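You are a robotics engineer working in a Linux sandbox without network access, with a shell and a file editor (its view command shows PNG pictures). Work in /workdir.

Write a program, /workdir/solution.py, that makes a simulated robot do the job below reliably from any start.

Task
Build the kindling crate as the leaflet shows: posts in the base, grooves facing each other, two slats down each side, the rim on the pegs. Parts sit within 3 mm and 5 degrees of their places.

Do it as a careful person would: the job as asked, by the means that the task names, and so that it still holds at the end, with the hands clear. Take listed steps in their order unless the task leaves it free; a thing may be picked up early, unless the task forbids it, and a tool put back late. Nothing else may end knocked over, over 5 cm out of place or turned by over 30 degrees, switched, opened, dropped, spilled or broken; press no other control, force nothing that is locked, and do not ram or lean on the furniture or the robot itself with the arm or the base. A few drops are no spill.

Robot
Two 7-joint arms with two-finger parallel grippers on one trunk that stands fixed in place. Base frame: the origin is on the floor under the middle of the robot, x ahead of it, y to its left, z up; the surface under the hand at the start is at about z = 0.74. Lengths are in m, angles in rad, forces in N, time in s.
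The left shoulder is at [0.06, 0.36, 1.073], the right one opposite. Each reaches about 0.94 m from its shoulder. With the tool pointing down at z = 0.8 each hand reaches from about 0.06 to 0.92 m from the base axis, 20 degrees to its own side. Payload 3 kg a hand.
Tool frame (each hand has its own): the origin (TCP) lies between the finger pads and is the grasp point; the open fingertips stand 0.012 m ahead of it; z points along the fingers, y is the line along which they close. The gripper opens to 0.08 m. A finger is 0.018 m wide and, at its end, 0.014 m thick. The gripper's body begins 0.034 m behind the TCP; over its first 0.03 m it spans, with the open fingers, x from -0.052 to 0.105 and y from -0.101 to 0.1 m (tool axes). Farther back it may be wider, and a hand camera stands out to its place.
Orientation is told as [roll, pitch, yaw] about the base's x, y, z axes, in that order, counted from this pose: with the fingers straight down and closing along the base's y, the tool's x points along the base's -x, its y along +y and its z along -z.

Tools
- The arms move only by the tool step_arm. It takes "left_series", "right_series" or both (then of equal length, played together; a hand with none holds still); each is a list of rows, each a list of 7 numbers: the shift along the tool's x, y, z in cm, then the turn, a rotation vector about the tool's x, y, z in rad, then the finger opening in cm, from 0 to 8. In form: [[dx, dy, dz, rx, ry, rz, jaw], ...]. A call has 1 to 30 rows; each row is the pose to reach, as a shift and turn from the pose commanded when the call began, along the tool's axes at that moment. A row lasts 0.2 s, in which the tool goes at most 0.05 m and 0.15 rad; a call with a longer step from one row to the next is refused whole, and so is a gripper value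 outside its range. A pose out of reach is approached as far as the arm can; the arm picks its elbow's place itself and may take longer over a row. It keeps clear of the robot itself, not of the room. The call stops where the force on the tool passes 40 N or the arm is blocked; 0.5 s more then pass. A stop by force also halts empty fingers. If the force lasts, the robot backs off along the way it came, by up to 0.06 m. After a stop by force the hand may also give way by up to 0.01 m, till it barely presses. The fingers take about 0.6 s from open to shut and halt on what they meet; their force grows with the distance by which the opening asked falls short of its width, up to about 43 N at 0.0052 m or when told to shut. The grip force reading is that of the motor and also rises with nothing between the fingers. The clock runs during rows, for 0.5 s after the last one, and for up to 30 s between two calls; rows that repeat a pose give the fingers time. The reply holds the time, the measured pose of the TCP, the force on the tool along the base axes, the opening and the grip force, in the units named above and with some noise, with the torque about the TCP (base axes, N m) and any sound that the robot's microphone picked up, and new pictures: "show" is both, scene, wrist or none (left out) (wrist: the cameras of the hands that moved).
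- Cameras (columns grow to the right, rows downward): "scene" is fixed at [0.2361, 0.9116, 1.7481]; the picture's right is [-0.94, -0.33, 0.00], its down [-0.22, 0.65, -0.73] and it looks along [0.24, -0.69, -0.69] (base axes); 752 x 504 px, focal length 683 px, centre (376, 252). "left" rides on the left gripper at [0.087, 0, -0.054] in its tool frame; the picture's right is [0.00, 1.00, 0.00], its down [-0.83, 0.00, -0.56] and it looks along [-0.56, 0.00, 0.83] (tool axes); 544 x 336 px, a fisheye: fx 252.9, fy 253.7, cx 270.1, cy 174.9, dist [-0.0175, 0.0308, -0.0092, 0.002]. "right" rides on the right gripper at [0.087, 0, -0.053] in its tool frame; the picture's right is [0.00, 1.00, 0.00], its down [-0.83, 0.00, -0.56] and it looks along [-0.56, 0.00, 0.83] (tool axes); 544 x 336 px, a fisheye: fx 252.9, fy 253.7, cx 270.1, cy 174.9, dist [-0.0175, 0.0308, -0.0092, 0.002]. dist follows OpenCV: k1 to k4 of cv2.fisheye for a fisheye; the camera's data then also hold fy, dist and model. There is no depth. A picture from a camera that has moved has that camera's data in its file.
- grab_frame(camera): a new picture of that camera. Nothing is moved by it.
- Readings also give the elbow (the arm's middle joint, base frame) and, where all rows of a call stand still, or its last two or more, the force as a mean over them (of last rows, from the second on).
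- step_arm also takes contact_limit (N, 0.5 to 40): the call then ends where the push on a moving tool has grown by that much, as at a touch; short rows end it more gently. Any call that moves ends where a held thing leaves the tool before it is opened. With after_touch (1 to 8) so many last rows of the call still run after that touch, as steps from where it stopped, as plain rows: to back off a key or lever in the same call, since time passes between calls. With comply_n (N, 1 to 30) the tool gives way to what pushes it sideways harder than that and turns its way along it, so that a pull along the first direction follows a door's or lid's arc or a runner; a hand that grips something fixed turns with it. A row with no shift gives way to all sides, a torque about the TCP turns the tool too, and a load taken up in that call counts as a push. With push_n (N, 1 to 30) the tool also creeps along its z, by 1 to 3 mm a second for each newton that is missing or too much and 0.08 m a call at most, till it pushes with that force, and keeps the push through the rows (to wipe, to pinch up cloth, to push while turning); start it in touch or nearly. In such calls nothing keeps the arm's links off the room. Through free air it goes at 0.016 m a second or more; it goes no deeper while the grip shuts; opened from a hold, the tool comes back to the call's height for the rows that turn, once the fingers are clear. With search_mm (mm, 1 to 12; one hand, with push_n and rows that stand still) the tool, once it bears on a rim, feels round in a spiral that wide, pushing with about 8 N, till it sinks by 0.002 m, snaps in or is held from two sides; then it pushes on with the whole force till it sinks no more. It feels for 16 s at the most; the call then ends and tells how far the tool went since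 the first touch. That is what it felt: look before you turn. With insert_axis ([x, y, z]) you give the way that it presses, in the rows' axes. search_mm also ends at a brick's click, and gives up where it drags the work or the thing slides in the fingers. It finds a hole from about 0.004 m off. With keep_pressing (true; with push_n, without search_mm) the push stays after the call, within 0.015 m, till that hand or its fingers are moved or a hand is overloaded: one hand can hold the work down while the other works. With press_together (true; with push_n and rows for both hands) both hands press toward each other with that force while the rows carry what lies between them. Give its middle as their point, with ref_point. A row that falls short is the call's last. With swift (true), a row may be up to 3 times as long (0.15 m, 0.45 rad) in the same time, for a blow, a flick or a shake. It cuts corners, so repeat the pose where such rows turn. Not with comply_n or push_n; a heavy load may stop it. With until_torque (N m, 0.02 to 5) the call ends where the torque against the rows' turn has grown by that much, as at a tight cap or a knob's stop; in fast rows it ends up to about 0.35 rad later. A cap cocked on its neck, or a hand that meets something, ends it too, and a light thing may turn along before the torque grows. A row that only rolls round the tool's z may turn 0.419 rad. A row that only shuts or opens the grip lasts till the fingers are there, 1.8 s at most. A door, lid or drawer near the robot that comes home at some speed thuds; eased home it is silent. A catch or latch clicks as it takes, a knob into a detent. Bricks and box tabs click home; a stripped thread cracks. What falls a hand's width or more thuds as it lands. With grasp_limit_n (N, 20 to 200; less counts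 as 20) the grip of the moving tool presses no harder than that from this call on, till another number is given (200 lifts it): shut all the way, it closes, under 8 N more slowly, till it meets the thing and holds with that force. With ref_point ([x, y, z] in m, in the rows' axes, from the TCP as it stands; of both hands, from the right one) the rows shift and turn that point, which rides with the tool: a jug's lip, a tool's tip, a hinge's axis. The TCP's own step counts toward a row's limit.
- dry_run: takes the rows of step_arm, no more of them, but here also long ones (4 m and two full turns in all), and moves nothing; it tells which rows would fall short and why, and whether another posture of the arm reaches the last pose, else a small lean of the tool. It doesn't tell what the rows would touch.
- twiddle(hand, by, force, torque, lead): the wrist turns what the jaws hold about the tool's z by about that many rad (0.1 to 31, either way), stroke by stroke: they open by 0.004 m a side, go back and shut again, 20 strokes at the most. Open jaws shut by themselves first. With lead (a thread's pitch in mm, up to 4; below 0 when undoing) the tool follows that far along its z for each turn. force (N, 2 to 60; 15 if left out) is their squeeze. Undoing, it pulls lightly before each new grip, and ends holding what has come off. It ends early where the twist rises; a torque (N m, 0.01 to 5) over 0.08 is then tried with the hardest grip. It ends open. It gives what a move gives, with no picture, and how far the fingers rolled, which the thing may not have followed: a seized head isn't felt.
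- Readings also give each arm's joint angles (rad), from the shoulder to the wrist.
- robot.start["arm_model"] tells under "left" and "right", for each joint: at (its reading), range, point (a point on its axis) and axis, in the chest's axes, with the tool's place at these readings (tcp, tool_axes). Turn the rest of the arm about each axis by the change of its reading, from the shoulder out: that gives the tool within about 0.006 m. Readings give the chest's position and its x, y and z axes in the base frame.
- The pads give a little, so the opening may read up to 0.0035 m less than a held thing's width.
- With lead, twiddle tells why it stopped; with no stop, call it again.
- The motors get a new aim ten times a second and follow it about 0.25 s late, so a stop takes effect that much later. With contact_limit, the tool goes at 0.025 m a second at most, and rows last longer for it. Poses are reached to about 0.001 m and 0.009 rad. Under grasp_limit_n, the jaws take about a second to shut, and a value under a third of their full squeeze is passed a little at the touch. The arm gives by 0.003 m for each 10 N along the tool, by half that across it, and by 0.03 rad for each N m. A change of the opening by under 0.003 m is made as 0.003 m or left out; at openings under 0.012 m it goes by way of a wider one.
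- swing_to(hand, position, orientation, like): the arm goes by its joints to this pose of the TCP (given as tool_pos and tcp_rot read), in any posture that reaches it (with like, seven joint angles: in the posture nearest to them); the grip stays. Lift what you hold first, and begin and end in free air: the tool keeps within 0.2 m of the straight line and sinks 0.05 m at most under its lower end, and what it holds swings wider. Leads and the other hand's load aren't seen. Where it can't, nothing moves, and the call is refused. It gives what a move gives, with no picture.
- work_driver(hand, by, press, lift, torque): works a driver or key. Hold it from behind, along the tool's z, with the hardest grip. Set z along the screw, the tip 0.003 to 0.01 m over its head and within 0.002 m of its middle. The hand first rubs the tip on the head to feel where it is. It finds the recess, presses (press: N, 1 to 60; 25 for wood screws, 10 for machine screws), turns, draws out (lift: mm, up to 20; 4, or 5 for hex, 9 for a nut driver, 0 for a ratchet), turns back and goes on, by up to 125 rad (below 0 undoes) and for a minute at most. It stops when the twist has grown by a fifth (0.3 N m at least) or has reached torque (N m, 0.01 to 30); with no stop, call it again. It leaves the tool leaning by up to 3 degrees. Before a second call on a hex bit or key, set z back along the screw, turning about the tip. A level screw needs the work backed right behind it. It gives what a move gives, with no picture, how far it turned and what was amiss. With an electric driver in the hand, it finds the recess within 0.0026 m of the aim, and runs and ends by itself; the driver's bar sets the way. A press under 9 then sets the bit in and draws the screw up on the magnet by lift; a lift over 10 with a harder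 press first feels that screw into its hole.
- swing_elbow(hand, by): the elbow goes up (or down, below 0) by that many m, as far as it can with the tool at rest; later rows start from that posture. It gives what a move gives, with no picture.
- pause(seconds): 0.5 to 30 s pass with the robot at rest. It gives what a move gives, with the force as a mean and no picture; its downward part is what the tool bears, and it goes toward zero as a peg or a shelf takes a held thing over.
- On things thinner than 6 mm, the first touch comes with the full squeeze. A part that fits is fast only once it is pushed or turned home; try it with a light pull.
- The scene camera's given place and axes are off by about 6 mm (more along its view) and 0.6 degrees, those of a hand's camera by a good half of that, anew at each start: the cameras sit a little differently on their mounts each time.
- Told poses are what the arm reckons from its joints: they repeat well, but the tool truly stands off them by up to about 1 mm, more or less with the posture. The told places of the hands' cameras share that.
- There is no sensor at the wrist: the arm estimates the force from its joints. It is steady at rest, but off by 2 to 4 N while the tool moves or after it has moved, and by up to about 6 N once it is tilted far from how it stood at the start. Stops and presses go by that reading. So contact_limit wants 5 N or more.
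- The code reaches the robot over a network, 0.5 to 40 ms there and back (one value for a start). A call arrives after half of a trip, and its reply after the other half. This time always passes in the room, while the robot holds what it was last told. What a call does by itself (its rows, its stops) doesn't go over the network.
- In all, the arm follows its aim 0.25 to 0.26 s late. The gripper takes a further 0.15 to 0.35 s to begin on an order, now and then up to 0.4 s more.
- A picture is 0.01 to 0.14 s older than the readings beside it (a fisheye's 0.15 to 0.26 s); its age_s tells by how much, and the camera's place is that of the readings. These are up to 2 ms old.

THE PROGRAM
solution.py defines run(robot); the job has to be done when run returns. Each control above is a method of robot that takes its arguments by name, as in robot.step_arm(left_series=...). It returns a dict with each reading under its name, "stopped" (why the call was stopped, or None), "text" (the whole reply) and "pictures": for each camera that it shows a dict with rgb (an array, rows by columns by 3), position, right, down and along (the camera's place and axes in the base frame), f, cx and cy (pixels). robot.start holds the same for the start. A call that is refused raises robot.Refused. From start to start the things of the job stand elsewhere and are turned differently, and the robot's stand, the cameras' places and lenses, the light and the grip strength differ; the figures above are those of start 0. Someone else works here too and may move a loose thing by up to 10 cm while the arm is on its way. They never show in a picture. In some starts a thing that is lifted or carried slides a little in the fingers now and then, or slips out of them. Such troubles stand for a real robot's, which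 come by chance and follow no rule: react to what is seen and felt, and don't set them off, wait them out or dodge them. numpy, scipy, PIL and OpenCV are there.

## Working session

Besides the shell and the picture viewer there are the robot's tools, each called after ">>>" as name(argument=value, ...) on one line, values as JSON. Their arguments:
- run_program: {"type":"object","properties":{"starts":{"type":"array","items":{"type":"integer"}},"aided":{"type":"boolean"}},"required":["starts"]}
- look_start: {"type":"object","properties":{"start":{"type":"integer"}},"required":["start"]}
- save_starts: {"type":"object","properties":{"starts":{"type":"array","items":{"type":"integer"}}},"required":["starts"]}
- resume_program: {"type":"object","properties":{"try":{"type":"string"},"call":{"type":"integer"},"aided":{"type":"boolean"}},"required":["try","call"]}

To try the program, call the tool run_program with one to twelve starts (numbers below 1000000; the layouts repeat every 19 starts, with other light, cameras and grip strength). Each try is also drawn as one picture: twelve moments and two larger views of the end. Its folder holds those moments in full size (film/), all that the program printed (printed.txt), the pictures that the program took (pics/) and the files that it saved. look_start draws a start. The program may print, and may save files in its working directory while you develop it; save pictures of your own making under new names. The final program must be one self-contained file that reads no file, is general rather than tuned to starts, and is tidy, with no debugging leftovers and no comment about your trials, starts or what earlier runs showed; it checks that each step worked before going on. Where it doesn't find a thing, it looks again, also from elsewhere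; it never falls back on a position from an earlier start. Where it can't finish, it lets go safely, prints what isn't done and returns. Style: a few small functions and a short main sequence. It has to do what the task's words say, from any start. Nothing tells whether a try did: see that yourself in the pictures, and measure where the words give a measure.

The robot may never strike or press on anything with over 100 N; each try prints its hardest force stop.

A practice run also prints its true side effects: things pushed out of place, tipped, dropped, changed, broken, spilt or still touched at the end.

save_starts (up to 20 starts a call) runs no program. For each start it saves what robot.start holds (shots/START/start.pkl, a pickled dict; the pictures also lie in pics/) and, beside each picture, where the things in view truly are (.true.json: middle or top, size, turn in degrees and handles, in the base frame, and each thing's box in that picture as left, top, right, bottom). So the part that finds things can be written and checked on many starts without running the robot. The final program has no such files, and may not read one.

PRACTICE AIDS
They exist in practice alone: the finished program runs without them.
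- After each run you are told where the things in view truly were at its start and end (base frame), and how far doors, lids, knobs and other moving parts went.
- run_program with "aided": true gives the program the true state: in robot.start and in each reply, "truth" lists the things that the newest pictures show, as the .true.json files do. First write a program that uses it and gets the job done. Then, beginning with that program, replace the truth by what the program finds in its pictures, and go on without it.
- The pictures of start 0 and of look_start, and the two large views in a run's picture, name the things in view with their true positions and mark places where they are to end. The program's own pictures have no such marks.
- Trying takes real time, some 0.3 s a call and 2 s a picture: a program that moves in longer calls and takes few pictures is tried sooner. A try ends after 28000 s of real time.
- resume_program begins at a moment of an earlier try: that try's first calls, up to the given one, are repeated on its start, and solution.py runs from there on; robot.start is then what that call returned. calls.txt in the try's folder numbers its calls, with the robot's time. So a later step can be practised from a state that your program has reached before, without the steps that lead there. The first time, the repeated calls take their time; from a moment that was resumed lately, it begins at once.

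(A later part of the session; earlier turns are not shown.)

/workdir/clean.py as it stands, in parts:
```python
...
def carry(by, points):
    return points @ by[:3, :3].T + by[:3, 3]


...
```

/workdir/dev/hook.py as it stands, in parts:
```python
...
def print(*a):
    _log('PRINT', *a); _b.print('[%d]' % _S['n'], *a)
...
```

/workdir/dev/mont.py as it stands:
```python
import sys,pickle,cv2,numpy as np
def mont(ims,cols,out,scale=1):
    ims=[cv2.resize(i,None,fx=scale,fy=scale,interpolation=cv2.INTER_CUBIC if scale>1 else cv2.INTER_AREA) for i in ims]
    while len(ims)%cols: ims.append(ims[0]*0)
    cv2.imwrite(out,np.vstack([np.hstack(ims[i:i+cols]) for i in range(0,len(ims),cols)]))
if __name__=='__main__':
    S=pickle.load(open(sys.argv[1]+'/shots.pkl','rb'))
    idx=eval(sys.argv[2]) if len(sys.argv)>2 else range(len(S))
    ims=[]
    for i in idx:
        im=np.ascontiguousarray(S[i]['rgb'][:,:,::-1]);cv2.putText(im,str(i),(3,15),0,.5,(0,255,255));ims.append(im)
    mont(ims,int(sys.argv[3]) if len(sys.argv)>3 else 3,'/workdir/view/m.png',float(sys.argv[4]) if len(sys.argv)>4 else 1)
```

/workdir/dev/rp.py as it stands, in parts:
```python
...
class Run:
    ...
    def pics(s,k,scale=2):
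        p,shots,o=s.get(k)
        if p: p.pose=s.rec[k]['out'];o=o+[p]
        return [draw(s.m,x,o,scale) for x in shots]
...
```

```bash
cd /workdir && sed -n '17,200p' runs/011_start6/log.txt | cut -c1-230 | grep -v "^\[[0-9]* [0-9]*s\]     "; echo; sed -n '17,200p' runs/011_start1/log.txt | cut -c1-230 | grep -v "^\[[0-9]* [0-9]*s\]     "
```

```text
[42 88s] PICK post (0.3885 0.1153 0.8028 | -0.1 -0.1 165.5) left cost 4.1 grasp (0.0000 0.0000 0.0330 | 0.0 -0.0 0.0)
[46 106s]   refit#15 post  [17] sup 0.85 [-1.8  1.3 -1.6 -1.4 -2.2 -2. ]
[49 108s]   refit#16 post  [17, 18] sup 0.85 [ 0.2 -0.7  1.2 -1.5  0.3  7.2]
[51 112s]    guarded 10 pos [0.387, 0.1155, 0.8353] F [-0.4, -0.3, -0.1] w 0.0499
[52 114s]   gripped w 0.0357 F 44.8
[53 114s]   refit#17 post held [19] sup 0.75 [-0.5  0.  -0.4  3.  -0.9  0.3]
[54 115s] STOPPED stopped in row 4 (left hand): the held thing left the tool; the commanded pose is now the measured one
[54 115s] PRINT Trying again: the left hand did not get where it was sent.
[55 117s] TAKE STOCK from shot 20
[73 152s] INSERT post [100. -65.  56.] left polar [-0.5   0.65  0.84 -0.   -0.   -1.86]
[77 169s]   slid#52 True [19, 28] 35 [1.09 2.4  3.11]
[84 185s]   refit#53 post held [30] sup 0.33 [ 1.1  0.  36.1 -0.1 32.2  0.3]
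[84 185s]   INSPECT [ 0.1  1.5 35.6  2.3 -3.   5.6]
[84 185s] PRINT Trying again: a post slid in the fingers.
[85 187s] INSERT post [100. -65.  56.] left polar [-0.5   0.65  0.87 -0.   -0.01 -1.85]
[90 202s]   slid#54 False [29, 31] 25 [0.19 0.6  1.37]
[90 202s]   crate#55 [31] hits 1.00/116 [-0.4  1.2  0.5 -0.5 -1.3  3.8]
[93 207s]   slid#56 False [29, 32] 24 [0.34 1.81 2.76]
[93 207s]   crate#57 [31, 32] hits 1.00/215 [-0.3  0.2 -0.1 -0.4 -0.4 -1.2]
[94 211s]    guarded 20 pos [0.6164, 0.0278, 0.8866] F [0.5, 0.4, 1.1] w 0.0108
[95 216s]    guarded 20 pos [0.6241, 0.0518, 0.8873] F [2.0, -0.4, 0.6] w 0.0108
[96 219s]    guarded 12 pos [0.6252, 0.0519, 0.8872] F [0.5, 1.1, 10.6] w 0.0108
[96 219s] PRINT Trying again: the left hand did not get where it was sent.
[97 221s] TAKE STOCK from shot 33
[98 225s] PRINT Trying again: the left hand did not get where it was sent.
[99 227s] TAKE STOCK from shot 33
[118 264s] INSERT post [100.  65.  56.] left polar [-0.62  0.53  0.87  0.01  0.   -0.16]
[121 277s] STOPPED stopped in row 18 (left hand): the held thing left the tool; the commanded pose is now the measured one
[121 277s] PRINT Trying again: the left hand did not get where it was sent.
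[122 279s] TAKE STOCK from shot 41
[139 311s] PICK post (0.5018 0.2943 0.8035 | -0.1 -0.1 26.1) left cost 4.1 grasp (0.0000 0.0000 0.0330 | 0.0 -0.0 0.0)
[143 326s]   refit#98 post  [49] sup 0.82 [ 0.3 -0.  -0.2 -1.5  1.8  2.2]
[146 328s]   refit#99 post  [49, 50] sup 0.84 [-0.5  0.3  0.6 -0.3  2.1  2.2]
[148 332s]    guarded 10 pos [0.5016, 0.2936, 0.8364] F [1.1, 1.2, 1.6] w 0.0497
[149 333s]   gripped w 0.0357 F 44.6
[150 333s]   refit#100 post held [51] sup 0.56 [-0.5  0.2  0.4 -1.  -0.2  0.4]
[151 335s] INSERT post [100.  65.  56.] left polar [-0.62  0.53  0.84 -0.   -0.   -0.17]
[154 342s]   slid#101 True [51, 52] 30 [0.29 1.57 1.77]
[160 354s]   refit#102 post held [54] sup 0.21 [-0.8  0.   2.6 -0.5 -7.2  0. ]
[160 354s]   INSPECT [-1.2  0.1  1.2 -1.5  8.4  1.6]
[160 354s] PRINT Trying again: a post slid in the fingers.
[163 362s] STOPPED stopped in row 9 (left hand): the held thing left the tool; the commanded pose is now the measured one
[163 362s] PRINT Traceback (most recent call last):
  File "solution.py", line 1379, in run
    try: _run(_Robot(robot))
         ~~~~^^^^^^^^^^^^^^^
  File "solution.py", line 1296, in run
    travel(job, hand, hand.home, 0)
    ~~~~~~^^^^^^^^^^^^^^^^^^^^^^^^^
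  File "solution.py", line 922, in travel
    if not hand.follow([row for leg in pairwise(bends) for row in hand.arc(*leg)] + bends[-1:] * rest):
           ~~~~~~~~~~~^^^^^^^^^^^^^^^^^^^^^^^^^^^^^^^^^^^^^^^^^^^^^^^^^^^^^^^^^^^^^^^^^^^^^^^^^^^^^^^^
  File "solution.py", line 688, in follow
    raise Setback(f"the {self.name} hand did not get where it was sent")
<run_path>.Setback: the left hand did not get where it was sent


[41 89s] PICK post (0.3837 0.1384 0.8032 | 0.0 -0.1 143.6) left cost 4.1 grasp (-0.0000 0.0000 0.0330 | 0.0 -0.0 90.0)
[45 105s]   refit#15 post  [17] sup 0.84 [-0.8 -0.1 -0.4 -1.8  0.1 -6.5]
[48 108s]   refit#16 post  [17, 18] sup 0.89 [ 0.2 -0.   0.4  1.6  0.3  2.7]
[50 111s]    guarded 10 pos [0.3833, 0.1388, 0.8355] F [0.9, -1.0, 0.6] w 0.05
[51 113s]   gripped w 0.0358 F 21.1
[52 113s]   refit#17 post held [19] sup 0.92 [-0.3 -0.1  0.4 -1.  -4.1  0.2]
[53 114s] INSERT post [-100.   65.   56.] left polar [-0.9   0.4   0.84 -0.01  0.01  1.67]
[57 124s]   slid#18 True [19, 20] 35 [0.16 1.31 1.45]
[62 133s]   refit#19 post held [22] sup 0.29 [ 1.1 -0.  13.8  0.2 19.  -0.1]
[62 133s]   INSPECT [ -2.5   0.1  10.6   0.4 -54.    0.8]
[62 133s] PRINT Trying again: a post slid in the fingers.
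[63 135s] INSERT post [-100.   65.   56.] left polar [-0.9   0.4   0.85 -0.05  0.04  1.67]
[66 143s]   slid#20 False [21, 23] 29 [0.48 1.56 2.75]
[66 143s]   crate#21 [23] hits 0.99/85 [ 0.6 -0.7 -0.3 -0.1 -0.8  2.2]
[69 148s]   slid#22 False [21, 24] 29 [0.26 1.08 2.15]
[69 148s]   crate#23 [23, 24] hits 0.97/145 [ 0.4 -0.1  0.3 -0.9 -1.3  1. ]
[70 152s]    guarded 20 pos [0.3299, 0.0376, 0.8625] F [-0.2, -2.0, 0.1] w 0.0358
[71 157s]    guarded 20 pos [0.3106, 0.044, 0.8626] F [1.5, 0.1, 0.1] w 0.0358
[72 160s]    guarded 12 pos [0.3095, 0.0436, 0.857] F [0.7, -1.5, 1.5] w 0.0358
[73 161s]    guarded 1 pos [0.3096, 0.0436, 0.8537] F [1.5, -0.4, 0.2] w 0.0358
[74 162s] STOPPED stopped in row 4 (left hand): the force on the tool changed by as much as was asked; the commanded pose now lies on the row's line, as far along as the tool got
[74 162s]    guarded 4 pos [0.3101, 0.0432, 0.853] F [1.3, -1.7, 2.2] w 0.0358
[75 164s] PRINT Trying again: a post caught on its way in.
[76 166s] INSERT post [-100.   65.   56.] left polar [-0.9   0.4   0.85 -0.05  0.04  1.68]
[78 169s]   slid#24 False [21, 25] 29 [0.93 2.19 3.2 ]
[78 169s]   crate#25 [25] hits 1.00/84 [-0.  -0.3 -0.  -0.4 -0.4 -2.3]
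[81 173s]   slid#26 False [21, 26] 29 [0.88 1.92 3.39]
[81 173s]   crate#27 [25, 26] hits 0.98/144 [ 0.2  0.4  0.1 -0.4 -0.7  1.6]
[82 178s]    guarded 20 pos [0.3305, 0.0387, 0.8623] F [0.4, -1.0, -1.8] w 0.0358
[83 182s]    guarded 20 pos [0.3112, 0.0444, 0.8623] F [1.7, -1.4, -2.1] w 0.0358
[84 185s]    guarded 12 pos [0.3101, 0.0441, 0.8568] F [1.5, -1.7, 0.0] w 0.0358
[85 186s]    guarded 1 pos [0.3101, 0.0441, 0.8531] F [-0.1, -0.4, 0.0] w 0.0358
[86 188s] STOPPED stopped in row 4 (left hand): the force on the tool changed by as much as was asked; the commanded pose now lies on the row's line, as far along as the tool got
[86 188s]    guarded 4 pos [0.3111, 0.0439, 0.8528] F [0.8, -1.2, 0.2] w 0.0358
[87 190s] PRINT Trying again: a post caught on its way in.
[88 192s] INSERT post [-100.   65.   56.] left polar [-0.9   0.4   0.85 -0.06  0.03  1.67]
[90 195s]   slid#28 True [21, 27] 28 [2.65 3.62 4.17]
[95 204s]   refit#29 post held [29] sup 0.31 [  3.8  -0.    4.2   0.4 100.9   0.1]
[95 204s]   INSPECT [  4.3   0.1   9.9   2.  101.3  -0.1]
[95 204s] PRINT Trying again: a post slid in the fingers.
[96 206s] INSERT post [-100.   65.   56.] left polar [-0.9   0.4   0.86  0.02 -0.03  1.67]
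[99 214s]   slid#30 False [28, 30] 12 [0.16 0.37 3.25]
[99 214s]   crate#31 [30] hits 0.99/125 [ 0.  -0.6 -0.8  0.6  0.8 -2.9]
[102 219s]   slid#32 False [28, 31] 12 [0.09 0.42 3.81]
[102 219s]   crate#33 [30, 31] hits 0.90/203 [-0.  -0.   0.1 -0.4  0.9  1.1]
[103 223s]    guarded 20 pos [0.3345, 0.0377, 0.8706] F [0.1, -2.3, -0.8] w 0.0358
[104 228s]    guarded 20 pos [0.3122, 0.0446, 0.871] F [2.6, -0.7, -0.3] w 0.0358
[105 231s]    guarded 12 pos [0.3122, 0.0442, 0.8651] F [2.2, -1.0, 0.9] w 0.0358
[106 231s]    guarded 1 pos [0.3119, 0.0442, 0.8622] F [1.2, -0.5, 0.6] w 0.0358
[107 233s]    guarded 4 pos [0.3118, 0.0441, 0.8572] F [1.5, -0.7, 1.3] w 0.0358
[113 240s]   crate#34 [32, 33] hits 0.95/312 [ 0.   0.   0.2  0.3  1.1 -1.1]
[113 240s]   refit#35 post  [32, 33] sup 0.10 [ -0.8   0.9  -1.1  22.2 -12.4 -17.8]
[113 240s] PRINT Trying again: a post does not sit in its place.
[113 240s] TAKE STOCK from shot 34
[132 278s] PRINT Trying again: not every part was found.
```

```bash
cd /workdir/dev && export OMP_NUM_THREADS=1 && cat > ih.py <<'E'
from rp import *
for name in sys.argv[1:]:
    r=Run(name);m=r.m;print(name)
    for i,d in r.meta.items():
        if i<17: continue
        T=d['read']
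        for t in d['truth']['things'] if isinstance(d['truth'],dict) else d['truth']:
            if np.linalg.norm(np.array(t['centre'])-T[:3,3])<.12 and d['opening']<.04 and t['name']!='crate base':
                print(i,d['hand'],d['call'],d['opening'],t['name'],np.round(m.carry(np.linalg.inv(T),np.array(t['centre']))*1000,1),t['tilt'],t['yaw'],'tooltilt %.1f'%np.degrees(np.arccos(-T[2,2])))
E
python ih.py 011_start0 011_start6 011_start1; python - <<'E'
from rp import *
ims=[]
for n,k in(('011_start0',28),('011_start6',53),('011_start6',102),('011_start1',19)):
    ims+=Run(n).pics(k)
mont(ims,2,'../view/a.png',.8)
E
```

```text
011_start0
19 left 52 0.0355 grooved post [ 0.9  0.4 32.8] 0 63.0 tooltilt 0.2
19 left 52 0.0355 grooved post [83.3  3.2 33.1] 0 -118.0 tooltilt 0.2
20 left 56 0.0355 grooved post [ 0.5 -1.  32.6] 0 -86.0 tooltilt 0.2
21 left 59 0.0355 grooved post [ 1.2 -0.4 33. ] 17 -86.0 tooltilt 16.4
26 left 79 0.0355 grooved post [ 0.8 -0.2 32.9] 0 -118.0 tooltilt 0.1
27 left 83 0.0355 grooved post [ 0.1 -1.4 33.7] 0 -175.0 tooltilt 0.2
28 left 87 0.0355 grooved post [ 0.1  1.  33.3] 10 0.0 tooltilt 9.8
30 left 96 0.0355 grooved post [ 0.1 -1.2 33. ] 2 -176.0 tooltilt 2.3
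31 left 99 0.0355 grooved post [-0.  -1.3 33.6] 18 -176.0 tooltilt 18.2
32 left 108 0.0355 grooved post [ 0.4 -1.3 32.9] 2 -176.0 tooltilt 2.4
33 left 111 0.0355 grooved post [-0.4 -1.  33.6] 18 -176.0 tooltilt 18.3
34 left 122 0.0355 grooved post [ 0.3  0.  33.2] 14 52.0 tooltilt 13.6
35 left 124 0.0355 grooved post [ 0.2  0.6 32.9] 6 51.0 tooltilt 6.0
36 left 126 0.0355 grooved post [-0.1  0.3 32.6] 6 51.0 tooltilt 6.0
37 left 128 0.0355 grooved post [-0.3  0.6 33.1] 14 52.0 tooltilt 13.6
42 left 145 0.0355 grooved post [-0.5  1.2 33.4] 2 10.0 tooltilt 2.2
43 left 148 0.0355 grooved post [-0.4  0.8 32.9] 19 4.0 tooltilt 18.3
011_start6
19 left 53 0.0357 grooved post [ 0.2  0.3 32.3] 0 165.0 tooltilt 0.3
20 left 58 0.011 grooved post [ 2.   1.  62.3] 13 -74.0 tooltilt 14.0
21 left 60 0.011 grooved post [ 1.5  0.3 63. ] 5 -74.0 tooltilt 6.2
22 left 62 0.011 grooved post [ 2.3 -0.1 63. ] 5 -74.0 tooltilt 6.2
23 left 64 0.011 grooved post [ 1.6  0.5 63.2] 13 -75.0 tooltilt 14.0
28 left 77 0.0108 grooved post [ 1.4  0.8 66.5] 2 172.0 tooltilt 0.2
29 left 81 0.0108 grooved post [ 1.3  0.2 66.5] 8 -8.0 tooltilt 9.8
31 left 90 0.0108 grooved post [ 1.4  0.  66.5] 2 173.0 tooltilt 0.5
32 left 93 0.0108 grooved post [ 1.9  0.4 66.5] 15 173.0 tooltilt 17.0
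33 left 102 0.0108 grooved post [ 1.4  0.3 70.9] 12 -8.0 tooltilt 14.2
34 left 104 0.0108 grooved post [ 1.5 -0.2 70.9] 4 -9.0 tooltilt 6.2
35 left 106 0.0108 grooved post [ 1.  -0.1 71. ] 4 -9.0 tooltilt 6.2
36 left 108 0.0108 grooved post [ 1.7 -0.6 70.7] 12 -9.0 tooltilt 14.0
51 left 150 0.0357 grooved post [-0.9 -0.1 33.4] 0 26.0 tooltilt 0.3
51 left 150 0.0357 grooved post [66.9 23.1 33.6] 0 -74.0 tooltilt 0.3
52 left 154 0.0357 grooved post [-0.9  0.5 33.5] 0 -90.0 tooltilt 0.1
53 left 157 0.0357 grooved post [-0.2 -0.6 33.8] 10 -1.0 tooltilt 9.9
011_start1
19 left 52 0.0358 grooved post [ 0.3  0.5 32.5] 0 143.0 tooltilt 0.3
20 left 57 0.0358 grooved post [-0.2  0.3 32.3] 0 -91.0 tooltilt 0.4
21 left 59 0.0358 grooved post [-0.   0.6 33. ] 10 -90.0 tooltilt 9.8
23 left 66 0.0358 grooved post [ 0.7  0.2 33.1] 4 -91.0 tooltilt 3.9
24 left 69 0.0358 grooved post [ 0.7  0.1 33.3] 19 -91.0 tooltilt 19.5
25 left 78 0.0358 grooved post [ 0.4  0.5 32.5] 4 -91.0 tooltilt 3.7
26 left 81 0.0358 grooved post [ 0.5  0.8 32.3] 20 -91.0 tooltilt 19.2
27 left 90 0.0358 grooved post [ 0.7  0.2 32.9] 5 -91.0 tooltilt 3.7
28 left 92 0.0358 grooved post [ 0.9  0.1 32.3] 11 -90.0 tooltilt 9.7
30 left 99 0.0358 grooved post [ 1.4  0.  32.6] 1 -91.0 tooltilt 2.3
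31 left 102 0.0358 grooved post [ 1.1  0.1 32.7] 16 -91.0 tooltilt 14.8
```

View /workdir/view/a.png

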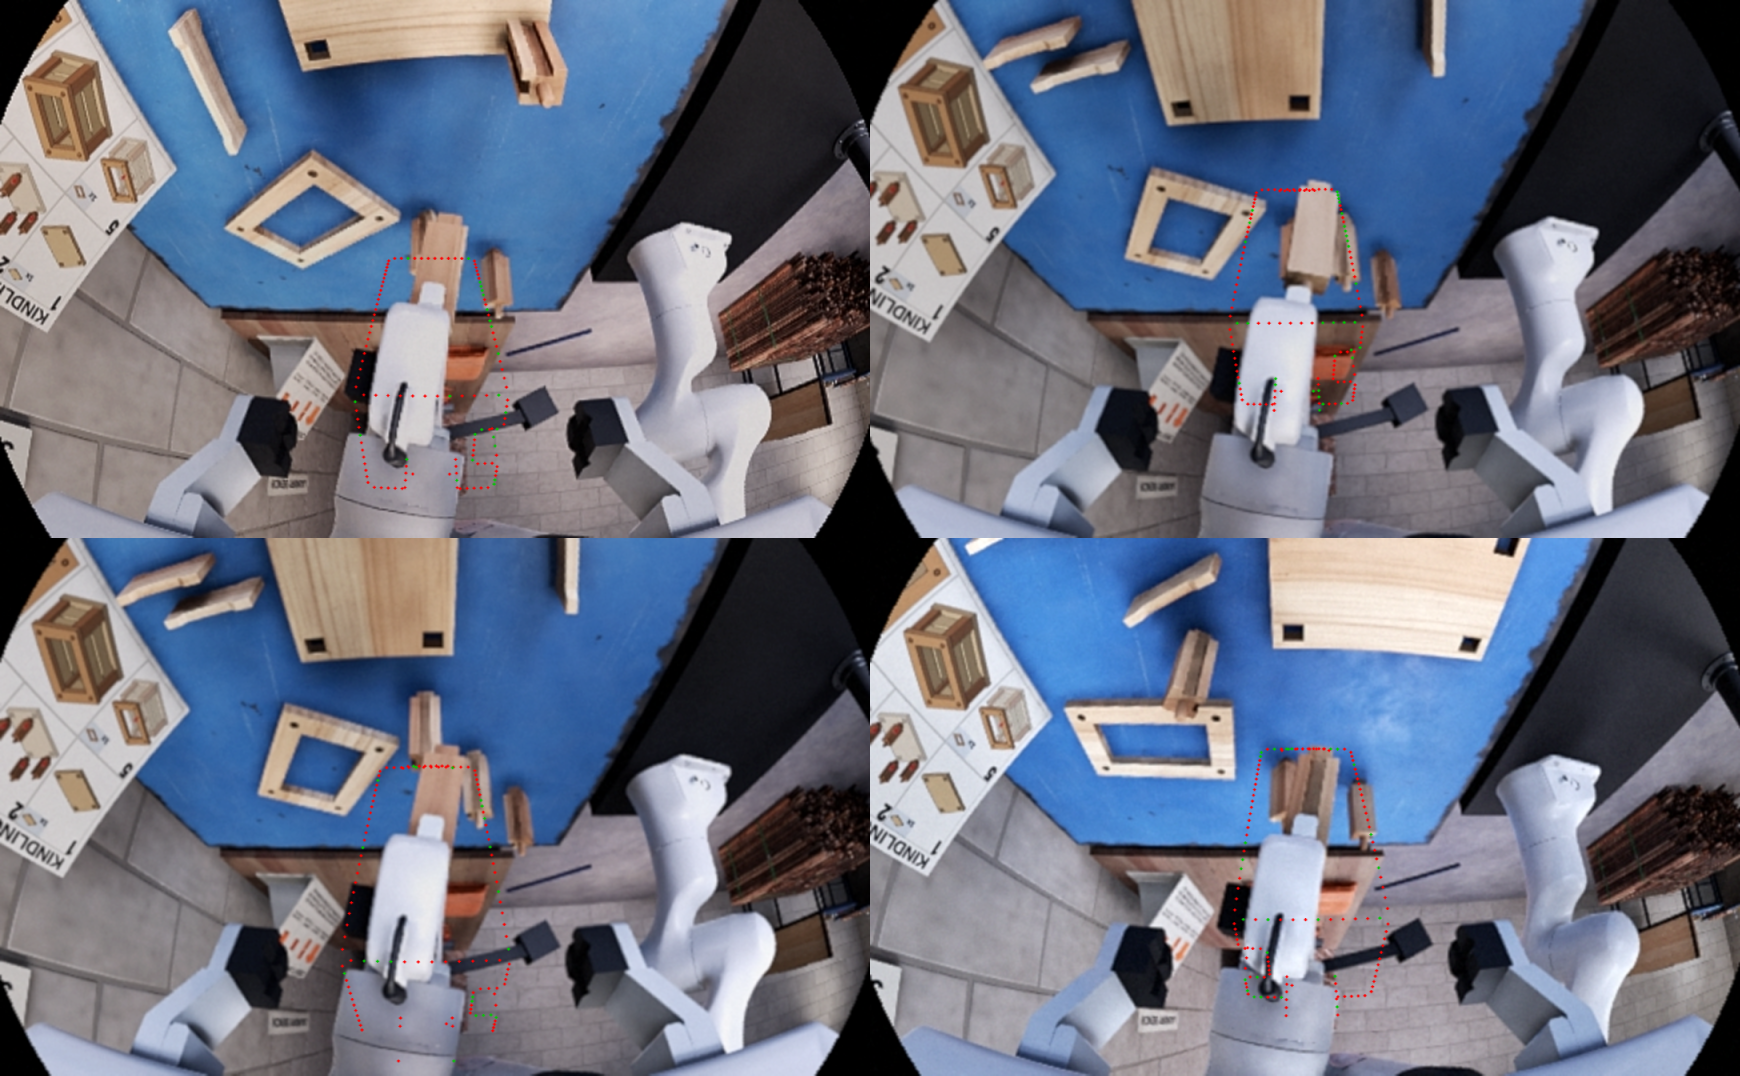

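```bash
cd /workdir && grep -v "^\[[0-9]* [0-9]*s\]     " runs/011_start3/log.txt | cut -c1-170 | sed -n '38,62p;86,150p'; grep -rh -i "reach" runs/00[2-9]*/printed.txt runs/00[7-9]*/log.txt runs/010*/log.txt | head -5; head -5 runs/011_start6/calls.txt | cut -c1-200
```

```text
[97 198s] PICK post (0.4333 0.3696 0.8032 | 0.2 -0.1 80.6) left cost 4.7 grasp (-0.0000 0.0000 0.0315 | -0.0 15.0 -0.0)
[101 210s]   refit#34 post  [31] sup 0.73 [ 0.3 -0.2 -0.5 -0.1 -0.1 -0.9]
[104 212s]   refit#35 post  [31, 32] sup 0.81 [-0.1 -0.1  0.1 -2.  -0.6 -1.2]
[106 216s]    guarded 11 pos [0.4337, 0.3681, 0.8337] F [-1.7, 0.4, 1.2] w 0.0497
[107 218s]   gripped w 0.0356 F 35.2
[108 218s]   refit#36 post held [33] sup 0.95 [-0.2  0.  -0.2  4.   4.7  4. ]
[109 219s] INSERT post [100.  65.  56.] left polar [-0.53  0.82  0.84 -0.01 -0.26 -2.38]
[114 234s]   slid#37 False [33, 34] 27 [0.06 0.17 0.25]
[114 234s]   crate#38 [34] hits 0.87/327 [0.2 0.4 0.6 0.1 0.7 1.7] [-0.  0.  0.] [ 0.  -0.2 -1.4]
[117 239s]   slid#39 False [33, 35] 27 [0.15 0.54 2.22]
[117 239s]   crate#40 [34, 35] hits 0.88/377 [-0.1 -0.2 -0.1 -0.1  0.8 -0.6] [-0.  0. -0.] [-0.  -0.2 -1. ]
[118 244s]    guarded 20 pos [0.7564, -0.0692, 0.8518] F [-0.6, 0.8, 0.6] w 0.0356
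[119 248s]    guarded 20 pos [0.7695, -0.0578, 0.8512] F [-0.2, 0.0, -0.6] w 0.0356
[120 251s] STOPPED stopped in row 11 (left hand): the force on the tool changed by as much as was asked; the commanded pose now lies on the row's line, as far along as th
[120 251s]    guarded 12 pos [0.7703, -0.0574, 0.8512] F [-1.6, 0.5, 1.0] w 0.0356
[121 253s] PRINT Trying again: a post caught on its way in.
[122 255s] INSERT post [100.  65.  56.] left polar [-0.53  0.82  0.84 -0.01 -0.26 -2.38]
[124 258s]   slid#41 False [33, 36] 27 [0.08 0.14 0.39]
[124 258s]   crate#42 [36] hits 0.90/209 [-0.1  0.1 -0.1  0.7 -0.  -1.3] [0. 0. 0.] [ 0.1 -0.2 -1.7]
[127 262s]   slid#43 False [33, 37] 27 [0.16 0.39 2.28]
[127 262s]   crate#44 [36, 37] hits 0.92/261 [-0.2 -0.4  0.1 -0.2  0.1 -0.4] [-0.  0. -0.] [ 0.1 -0.1 -0.6]
[128 267s]    guarded 20 pos [0.7557, -0.0697, 0.8521] F [-2.1, -1.3, 2.8] w 0.0356
[129 272s]    guarded 20 pos [0.7695, -0.0583, 0.8508] F [-0.9, -1.8, -0.4] w 0.0356
[130 275s]    guarded 12 pos [0.7694, -0.058, 0.8444] F [0.4, 0.2, 0.6] w 0.0356
[131 275s]    guarded 1 pos [0.7694, -0.058, 0.8418] F [1.0, -0.2, -1.1] w 0.0356
[176 367s]   refit#57 long slat  [47, 48] sup 0.71 [ 0.3 -0.2  0.2  0.3 -0.2 -0.4]
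[178 370s]    guarded 6 pos [0.3229, -0.1507, 0.7745] F [-0.3, -0.8, 0.5] w 0.0257
[179 371s]   gripped w 0.0114 F 35.1
[180 371s]   refit#58 long slat held [49] sup 0.94 [-0.2  0.1  0.  -0.  -0.   3.4]
[187 385s]   refit#59 long slat held [51] sup 0.65 [-0.9  0.   0.2 -0.1 -8.1  0.3]
[187 385s]   INSPECT [-0.5 -0.   0.9 -0.4 -8.9  0.5]
[187 385s] INSERT long slat [  0. -65.  31.] left polar [-0.71  0.74  0.79  0.05 -0.35 -2.21]
[192 401s]   slid#60 False [50, 52] 8 [0.21 0.24 0.94]
[192 401s]   crate#61 [52] hits 0.86/481 [-0.3  0.  -0.2  1.  -2.  -1.3] [-0.2 -0.1  1.3] [-0.  0. -0.] [-0.1 -0.1 -0.9] [ 0.4 -0.4  8.1]
[195 405s]   slid#62 False [50, 53] 8 [0.78 1.57 2.16]
[195 405s]   crate#63 [52, 53] hits 0.86/797 [ 0.   0.3  0.  -0.5 -0.2 -0.3] [-0.3 -0.1  3.9] [-0.  0.  0.] [-0.1  0.   0.6] [ 0.5 -0.5  8.5]
[196 409s]    guarded 20 pos [0.6327, -0.1101, 0.88] F [-1.1, 0.7, -0.6] w 0.0114
[197 414s]    guarded 20 pos [0.6244, -0.1195, 0.8797] F [0.0, 1.2, -1.2] w 0.0114
[198 417s]    guarded 12 pos [0.6237, -0.12, 0.8736] F [-0.3, 0.3, 0.2] w 0.0114
[199 417s]   slid#64 False [50, 54] 8 [0.21 0.66 0.95]
[200 421s]    guarded 16 pos [0.6238, -0.1201, 0.7986] F [-0.4, 0.5, 0.3] w 0.0114
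[201 422s]    guarded 4 pos [0.6242, -0.1202, 0.7938] F [-0.7, -0.1, 1.6] w 0.0114
[207 429s]   crate#65 [55, 56] hits 0.88/1039 [-0.2 -0.2 -0.2 -1.   0.2 -0.5] [-0.5  0.   2.3] [-0.1  0.  -2.9] [-0.   0.4  3.9] [  0.4  -0.1 -10.9]
[207 429s]   refit#66 long slat  [55, 56] sup 0.33 [ 0.5 -0.7  0.  -3.1 -3.6  3.2]
[207 429s] PRINT Trying again: a long slat does not sit in its place.
[207 429s] TAKE STOCK from shot 57
[225 465s] PRINT Trying again: not every part was found.
[225 465s] TAKE STOCK from shot 65
[246 513s] PRINT Trying again: not every part was found.
[246 513s] TAKE STOCK from shot 73
[266 561s] PRINT Trying again: not every part was found.
[266 561s] TAKE STOCK from shot 81
[285 604s] PRINT Trying again: not every part was found.
[285 604s] TAKE STOCK from shot 89
[306 654s] PICK long slat (0.6102 -0.4203 0.7616 | -0.2 0.0 92.4) right cost 4.3 grasp (-0.0090 -0.0000 0.0120 | -0.0 20.0 0.0)
[310 674s]   refit#247 long slat  [97] sup 0.66 [ 0.6 -0.2 -0.   0.1 -0.1 -1.2]
[313 678s]   refit#248 long slat  [97, 98] sup 0.70 [-0.6  0.2  0.9  0.4 -0.   0.2]
[315 681s]    guarded 6 pos [0.6108, -0.429, 0.7747] F [1.6, 1.0, 2.0] w 0.026
[316 682s]   gripped w 0.0114 F 34.9
[317 682s]   refit#249 long slat held [99] sup 0.67 [-0.   0.5  0.   0.  -0.  -0. ]
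[318 684s] INSERT long slat [ 0. 65. 31.] right polar [ 0.53  0.71  0.79  0.31  0.16 -1.88]
[322 695s]   slid#250 False [99, 100] 5 [0.11 0.15 0.25]
[322 695s]   crate#251 [100] hits 0.84/574 [ 0.5 -0.1 -0.4  0.2  2.8  1.5] [ 0.1 -0.2  2.5] [ 0.1  0.2 11.1] [ 0. -0. -0.] [  0.4   0.2 -10.3]
[325 699s]   slid#252 False [99, 101] 5 [0.34 0.64 0.93]
[325 699s]   crate#253 [100, 101] hits 0.82/857 [ 0.1 -0.4 -0.4 -0.3  0.9 -0.2] [-0.  -0.1 -0.1] [0.  0.1 9.9] [-0.  0. -0.] [ 0.6  0.  -8.8]
[326 704s]    guarded 20 pos [0.6727, -0.0117, 0.8784] F [0.5, 1.1, 3.2] w 0.0114
[327 708s]    guarded 20 pos [0.6772, -0.0009, 0.8783] F [0.0, -0.4, 2.5] w 0.0114
[328 711s]    guarded 12 pos [0.6774, 0.0002, 0.8728] F [0.8, -1.0, 2.6] w 0.0114
[329 711s]   slid#254 False [99, 102] 5 [0.03 0.05 0.07]
[330 715s]    guarded 16 pos [0.6776, -0.0005, 0.7963] F [1.5, 1.0, 2.9] w 0.0114
[331 716s]    guarded 4 pos [0.6778, -0.0002, 0.7924] F [0.8, 2.3, 3.4] w 0.0114
[337 724s]   crate#255 [103, 104] hits 0.85/1006 [0.2 0.3 0.3 0.5 0.9 1.3] [-0.1  0.1 -4. ] [-0.1  0.4 14.4] [ 0.3 -0.4  5.6] [  0.1   0.1 -11.5]
[337 724s]   refit#256 long slat  [103, 104] sup 0.68 [-0.2 -0.1  2.6  7.9 -9.1  0.3]
[337 724s] PRINT Trying again: a long slat does not sit in its place.
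{'stopped': None, 'text': 'left hand would fall short: row 1 (row 1: the arm is stretched; short by 0.181 m and 0.0 rad; no clear posture reaches the last pose from here)', 'left hand would fall short': 'row 1 (row 1: the arm is stretched; short by 0.181 m and 0.0 rad; no clear posture reaches the last pose from here)', 'truth': [{'name': 'crate base', 'centre': [0.518, -0.1, 0.749], 'size': [0.244, 0.174, 0.018], 'yaw': 4.0, 'tilt': 0, 'foot_top_z': [0.74, 0.758]}, {'name': 'grooved post', 'centre': [0.578, 0.062, 0.803], 'size': [0.036, 0.036, 0.126], 'yaw': 63.0, 'tilt': 0, 'foot_top_z': [0.74, 0.866]}, {'name': 'grooved post', 'centre': [0.508, 0.271, 0.803], 'size': [0.036, 0.036, 0.126], 'yaw': -61.0, 'tilt': 0, 'foot_top_z': [0.74, 0.866]}, {'name': 'grooved post', 'centre': [0.507, 0.102, 0.803], 'size': [0.036, 0.036, 0.126], 'yaw': -118.0, 'tilt': 0, 'foot_top_z': [0.74, 0.866]}, {'name': 'grooved post', 'centre': [0.393, 0.377, 0.803], 'size': [0.036, 0.036, 0.126], 'yaw': 55.0, 'tilt': 0, 'foot_top_z': [0.74, 0.866]}, {'name': 'long slat', 'centre': [0.374, -0.399, 0.762], 'size': [0.176, 0.012, 0.044], 'yaw': 70.0, 'tilt': 0, 'foot_top_z': [0.74, 0.784]}, {'name': 'long slat', 'centre': [0.766, -0.315, 0.762], 'size': [0.176, 0.012, 0.044], 'yaw': -147.0, 'tilt': 0, 'foot_top_z': [0.74, 0.784]}, {'name': 'long slat', 'centre': [0.74, -0.006, 0.762], 'size': [0.176, 0.012, 0.044], 'yaw': 91.0, 'tilt': 0, 'foot_top_z': [0.74, 0.784]}, {'name': 'long slat', 'centre': [0.594, -0.304, 0.762], 'size': [0.176, 0.012, 0.044], 'yaw': -98.0, 'tilt': 0, 'foot_top_z': [0.74, 0.784]}, {'name': 'short slat', 'centre': [0.413, -0.243, 0.762], 'size': [0.106, 0.012, 0.044], 'yaw': -21.0, 'tilt': 0, 'foot_top_z': [0.74, 0.784]}, {'name': 'short slat', 'centre': [0.776, -0.193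, 0.762], 'size': [0.106, 0.012, 0.044], 'yaw': 84.0, 'tilt': 0, 'foot_top_z': [0.74, 0.784]}, {'name': 'short slat', 'centre': [0.486, -0.324, 0.762], 'size': [0.106, 0.012, 0.044], 'yaw': -146.0, 'tilt': 0, 'foot_top_z': [0.74, 0.784]}, {'name': 'short slat', 'centre': [0.618, -0.476, 0.762], 'size': [0.106, 0.012, 0.044], 'yaw': -54.0, 'tilt': 0, 'foot_top_z': [0.74, 0.784]}, {'name': 'crate rim', 'centre': [0.699, 0.269, 0.748], 'size': [0.244, 0.174, 0.016], 'yaw': -143.0, 'tilt': 0, 'foot_top_z': [0.74, 0.756]}], 'pictures': {}}
{'stopped': None, 'text': 'left hand would fall short: row 2 (row 2: joint 2, 7 at its end (1 is at the shoulder); short by 0.001 m and 0.157 rad; another posture of the arm reaches the last pose)', 'left hand would fall short': 'row 2 (row 2: joint 2, 7 at its end (1 is at the shoulder); short by 0.001 m and 0.157 rad; another posture of the arm reaches the last pose)', 'truth': [{'name': 'crate base', 'centre': [0.518, -0.1, 0.749], 'size': [0.244, 0.174, 0.018], 'yaw': 4.0, 'tilt': 0, 'foot_top_z': [0.74, 0.758]}, {'name': 'grooved post', 'centre': [0.578, 0.062, 0.803], 'size': [0.036, 0.036, 0.126], 'yaw': 63.0, 'tilt': 0, 'foot_top_z': [0.74, 0.866]}, {'name': 'grooved post', 'centre': [0.508, 0.271, 0.803], 'size': [0.036, 0.036, 0.126], 'yaw': -61.0, 'tilt': 0, 'foot_top_z': [0.74, 0.866]}, {'name': 'grooved post', 'centre': [0.507, 0.102, 0.803], 'size': [0.036, 0.036, 0.126], 'yaw': -118.0, 'tilt': 0, 'foot_top_z': [0.74, 0.866]}, {'name': 'grooved post', 'centre': [0.393, 0.377, 0.803], 'size': [0.036, 0.036, 0.126], 'yaw': 55.0, 'tilt': 0, 'foot_top_z': [0.74, 0.866]}, {'name': 'long slat', 'centre': [0.374, -0.399, 0.762], 'size': [0.176, 0.012, 0.044], 'yaw': 70.0, 'tilt': 0, 'foot_top_z': [0.74, 0.784]}, {'name': 'long slat',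 'centre': [0.766, -0.315, 0.762], 'size': [0.176, 0.012, 0.044], 'yaw': -147.0, 'tilt': 0, 'foot_top_z': [0.74, 0.784]}, {'name': 'long slat', 'centre': [0.74, -0.006, 0.762], 'size': [0.176, 0.012, 0.044], 'yaw': 91.0, 'tilt': 0, 'foot_top_z': [0.74, 0.784]}, {'name': 'long slat', 'centre': [0.594, -0.304, 0.762], 'size': [0.176, 0.012, 0.044], 'yaw': -98.0, 'tilt': 0, 'foot_top_z': [0.74, 0.784]}, {'name': 'short slat', 'centre': [0.413, -0.243, 0.762], 'size': [0.106, 0.012, 0.044], 'yaw': -21.0, 'tilt': 0, 'foot_top_z': [0.74, 0.784]}, {'name': 'short slat', 'centre': [0.776, -0.193, 0.762], 'size': [0.106, 0.012, 0.044], 'yaw': 84.0, 'tilt': 0, 'foot_top_z': [0.74, 0.784]}, {'name': 'short slat', 'centre': [0.486, -0.324, 0.762], 'size': [0.106, 0.012, 0.044], 'yaw': -146.0, 'tilt': 0, 'foot_top_z': [0.74, 0.784]}, {'name': 'short slat', 'centre': [0.618, -0.476, 0.762], 'size': [0.106, 0.012, 0.044], 'yaw': -54.0, 'tilt': 0, 'foot_top_z': [0.74, 0.784]}, {'name': 'crate rim', 'centre': [0.699, 0.269, 0.748], 'size': [0.244, 0.174, 0.016], 'yaw': -143.0, 'tilt': 0, 'foot_top_z': [0.74, 0.756]}], 'pictures': {}}
{'stopped': None, 'text': 'every row is in reach', 'every row is in reach': '', 'truth': [{'name': 'crate base', 'centre': [0.518, -0.1, 0.749], 'size': [0.244, 0.174, 0.018], 'yaw': 4.0, 'tilt': 0, 'foot_top_z': [0.74, 0.758]}, {'name': 'grooved post', 'centre': [0.578, 0.062, 0.803], 'size': [0.036, 0.036, 0.126], 'yaw': 63.0, 'tilt': 0, 'foot_top_z': [0.74, 0.866]}, {'name': 'grooved post', 'centre': [0.508, 0.271, 0.803], 'size': [0.036, 0.036, 0.126], 'yaw': -61.0, 'tilt': 0, 'foot_top_z': [0.74, 0.866]}, {'name': 'grooved post', 'centre': [0.507, 0.102, 0.803], 'size': [0.036, 0.036, 0.126], 'yaw': -118.0, 'tilt': 0, 'foot_top_z': [0.74, 0.866]}, {'name':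 'grooved post', 'centre': [0.393, 0.377, 0.803], 'size': [0.036, 0.036, 0.126], 'yaw': 55.0, 'tilt': 0, 'foot_top_z': [0.74, 0.866]}, {'name': 'long slat', 'centre': [0.374, -0.399, 0.762], 'size': [0.176, 0.012, 0.044], 'yaw': 70.0, 'tilt': 0, 'foot_top_z': [0.74, 0.784]}, {'name': 'long slat', 'centre': [0.766, -0.315, 0.762], 'size': [0.176, 0.012, 0.044], 'yaw': -147.0, 'tilt': 0, 'foot_top_z': [0.74, 0.784]}, {'name': 'long slat', 'centre': [0.74, -0.006, 0.762], 'size': [0.176, 0.012, 0.044], 'yaw': 91.0, 'tilt': 0, 'foot_top_z': [0.74, 0.784]}, {'name': 'long slat', 'centre': [0.594, -0.304, 0.762], 'size': [0.176, 0.012, 0.044], 'yaw': -98.0, 'tilt': 0, 'foot_top_z': [0.74, 0.784]}, {'name': 'short slat', 'centre': [0.413, -0.243, 0.762], 'size': [0.106, 0.012, 0.044], 'yaw': -21.0, 'tilt': 0, 'foot_top_z': [0.74, 0.784]}, {'name': 'short slat', 'centre': [0.776, -0.193, 0.762], 'size': [0.106, 0.012, 0.044], 'yaw': 84.0, 'tilt': 0, 'foot_top_z': [0.74, 0.784]}, {'name': 'short slat', 'centre': [0.486, -0.324, 0.762], 'size': [0.106, 0.012, 0.044], 'yaw': -146.0, 'tilt': 0, 'foot_top_z': [0.74, 0.784]}, {'name': 'short slat', 'centre': [0.618, -0.476, 0.762], 'size': [0.106, 0.012, 0.044], 'yaw': -54.0, 'tilt': 0, 'foot_top_z': [0.74, 0.784]}, {'name': 'crate rim', 'centre': [0.699, 0.269, 0.748], 'size': [0.244, 0.174, 0.016], 'yaw': -143.0, 'tilt': 0, 'foot_top_z': [0.74, 0.756]}], 'pictures': {}}
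1 4.5 s step_arm
2 5.7 s step_arm
3 9.6 s step_arm
4 9.6 s grab_frame
5 12.7 s step_arm
```

```bash
cd /workdir/dev && export OMP_NUM_THREADS=1 && python rp.py 011_start3 66 256; grep -rh -i "short" ../runs/00[2-5]*/printed.txt | grep -v would | grep -o "'text': '[^']*'" | grep -i -o ".\{80\}short by.\{150\}" | head -3; grep -rh -A1 "would fall" ../runs/00[2-5]*/printed.txt | grep -v would | cut -c1-300 | head; cat explib.py | head -31
```

```text
{'stopped': None, 'text': 'every row is in reach', 'every row is in reach': '', 'truth': [{'name': 'crate base', 'centre': [0.518, -0.1, 0.749], 'size': [0.244, 0.174, 0.018], 'yaw': 4.0, 'tilt': 0, 'foot_top_z': [0.74, 0.758]}, {'name': 'grooved post', 'centre': [0.578, 0.062, 0.803], 'size': [0.03
import numpy as np, pickle, time
from scipy.spatial.transform import Rotation as Rot
R0=np.diag([-1.,1,-1])
def ori(yaw=0,pitch=0,roll=0): return Rot.from_euler('xyz',[roll,pitch,yaw]).as_matrix()@R0
CAMP=np.array([0.087,0,-0.054]); CAMA=np.array([-0.56,0,0.8285])
class Arm:
    def __init__(s,robot,h):
        s.r=robot;s.h=h;s.jaw=8.;s.read(robot.start);s.p,s.R=s.mp,s.mR
    def read(s,o):
        s.o=o;s.mp=np.array(o[s.h+'_tool_pos']);s.mR=Rot.from_euler('xyz',o[s.h+'_tcp_rot']).as_matrix()@R0
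    def go(s,p=None,R=None,jaw=None,step=.04,turn=.13,hold=0,**kw):
        p=s.p if p is None else np.array(p,float);R=s.R if R is None else R
        if jaw is not None:s.jaw=jaw
        d=s.R.T@(p-s.p);w=Rot.from_matrix(s.R.T@R).as_rotvec()
        n=int(max(1,np.ceil(np.linalg.norm(d)/step),np.ceil(np.linalg.norm(w)/turn)))
        rows=[[*map(float,d*100*min(k,n)/n),*map(float,w*min(k,n)/n),s.jaw] for k in range(1,n+1+hold)]
        o=s.r.step_arm(**{s.h+'_series':rows},**kw);s.read(o)
        if o['stopped']: print('STOP',o['stopped']);s.p,s.R=s.mp,s.mR
        elif np.linalg.norm(s.mp-p)>.004 or Rot.from_matrix(s.mR@R.T).magnitude()>.02: print('SHORT',s.mp-p);s.p,s.R=s.mp,s.mR
        else: s.p,s.R=p,R
        return o
    def view(s,target,dist,yaw=0,pitch=0,roll=0):
        R=ori(yaw,pitch,roll)
        s.go(np.array(target)-R@(CAMP+CAMA*dist),R,hold=2)
        return s.shot()
    def shot(s):
        o=s.r.grab_frame(camera=s.h);p=dict(o['pictures'][s.h]);p['tp']=s.mp;p['tR']=s.mR;p['truth']=o.get('truth');p['hand']=s.h
        p['keys']=list(o.keys());p['text']=o['text']
        SHOTS.append(p);return p
SHOTS=[]
def dump(): pickle.dump(SHOTS,open('shots.pkl','wb'))
```

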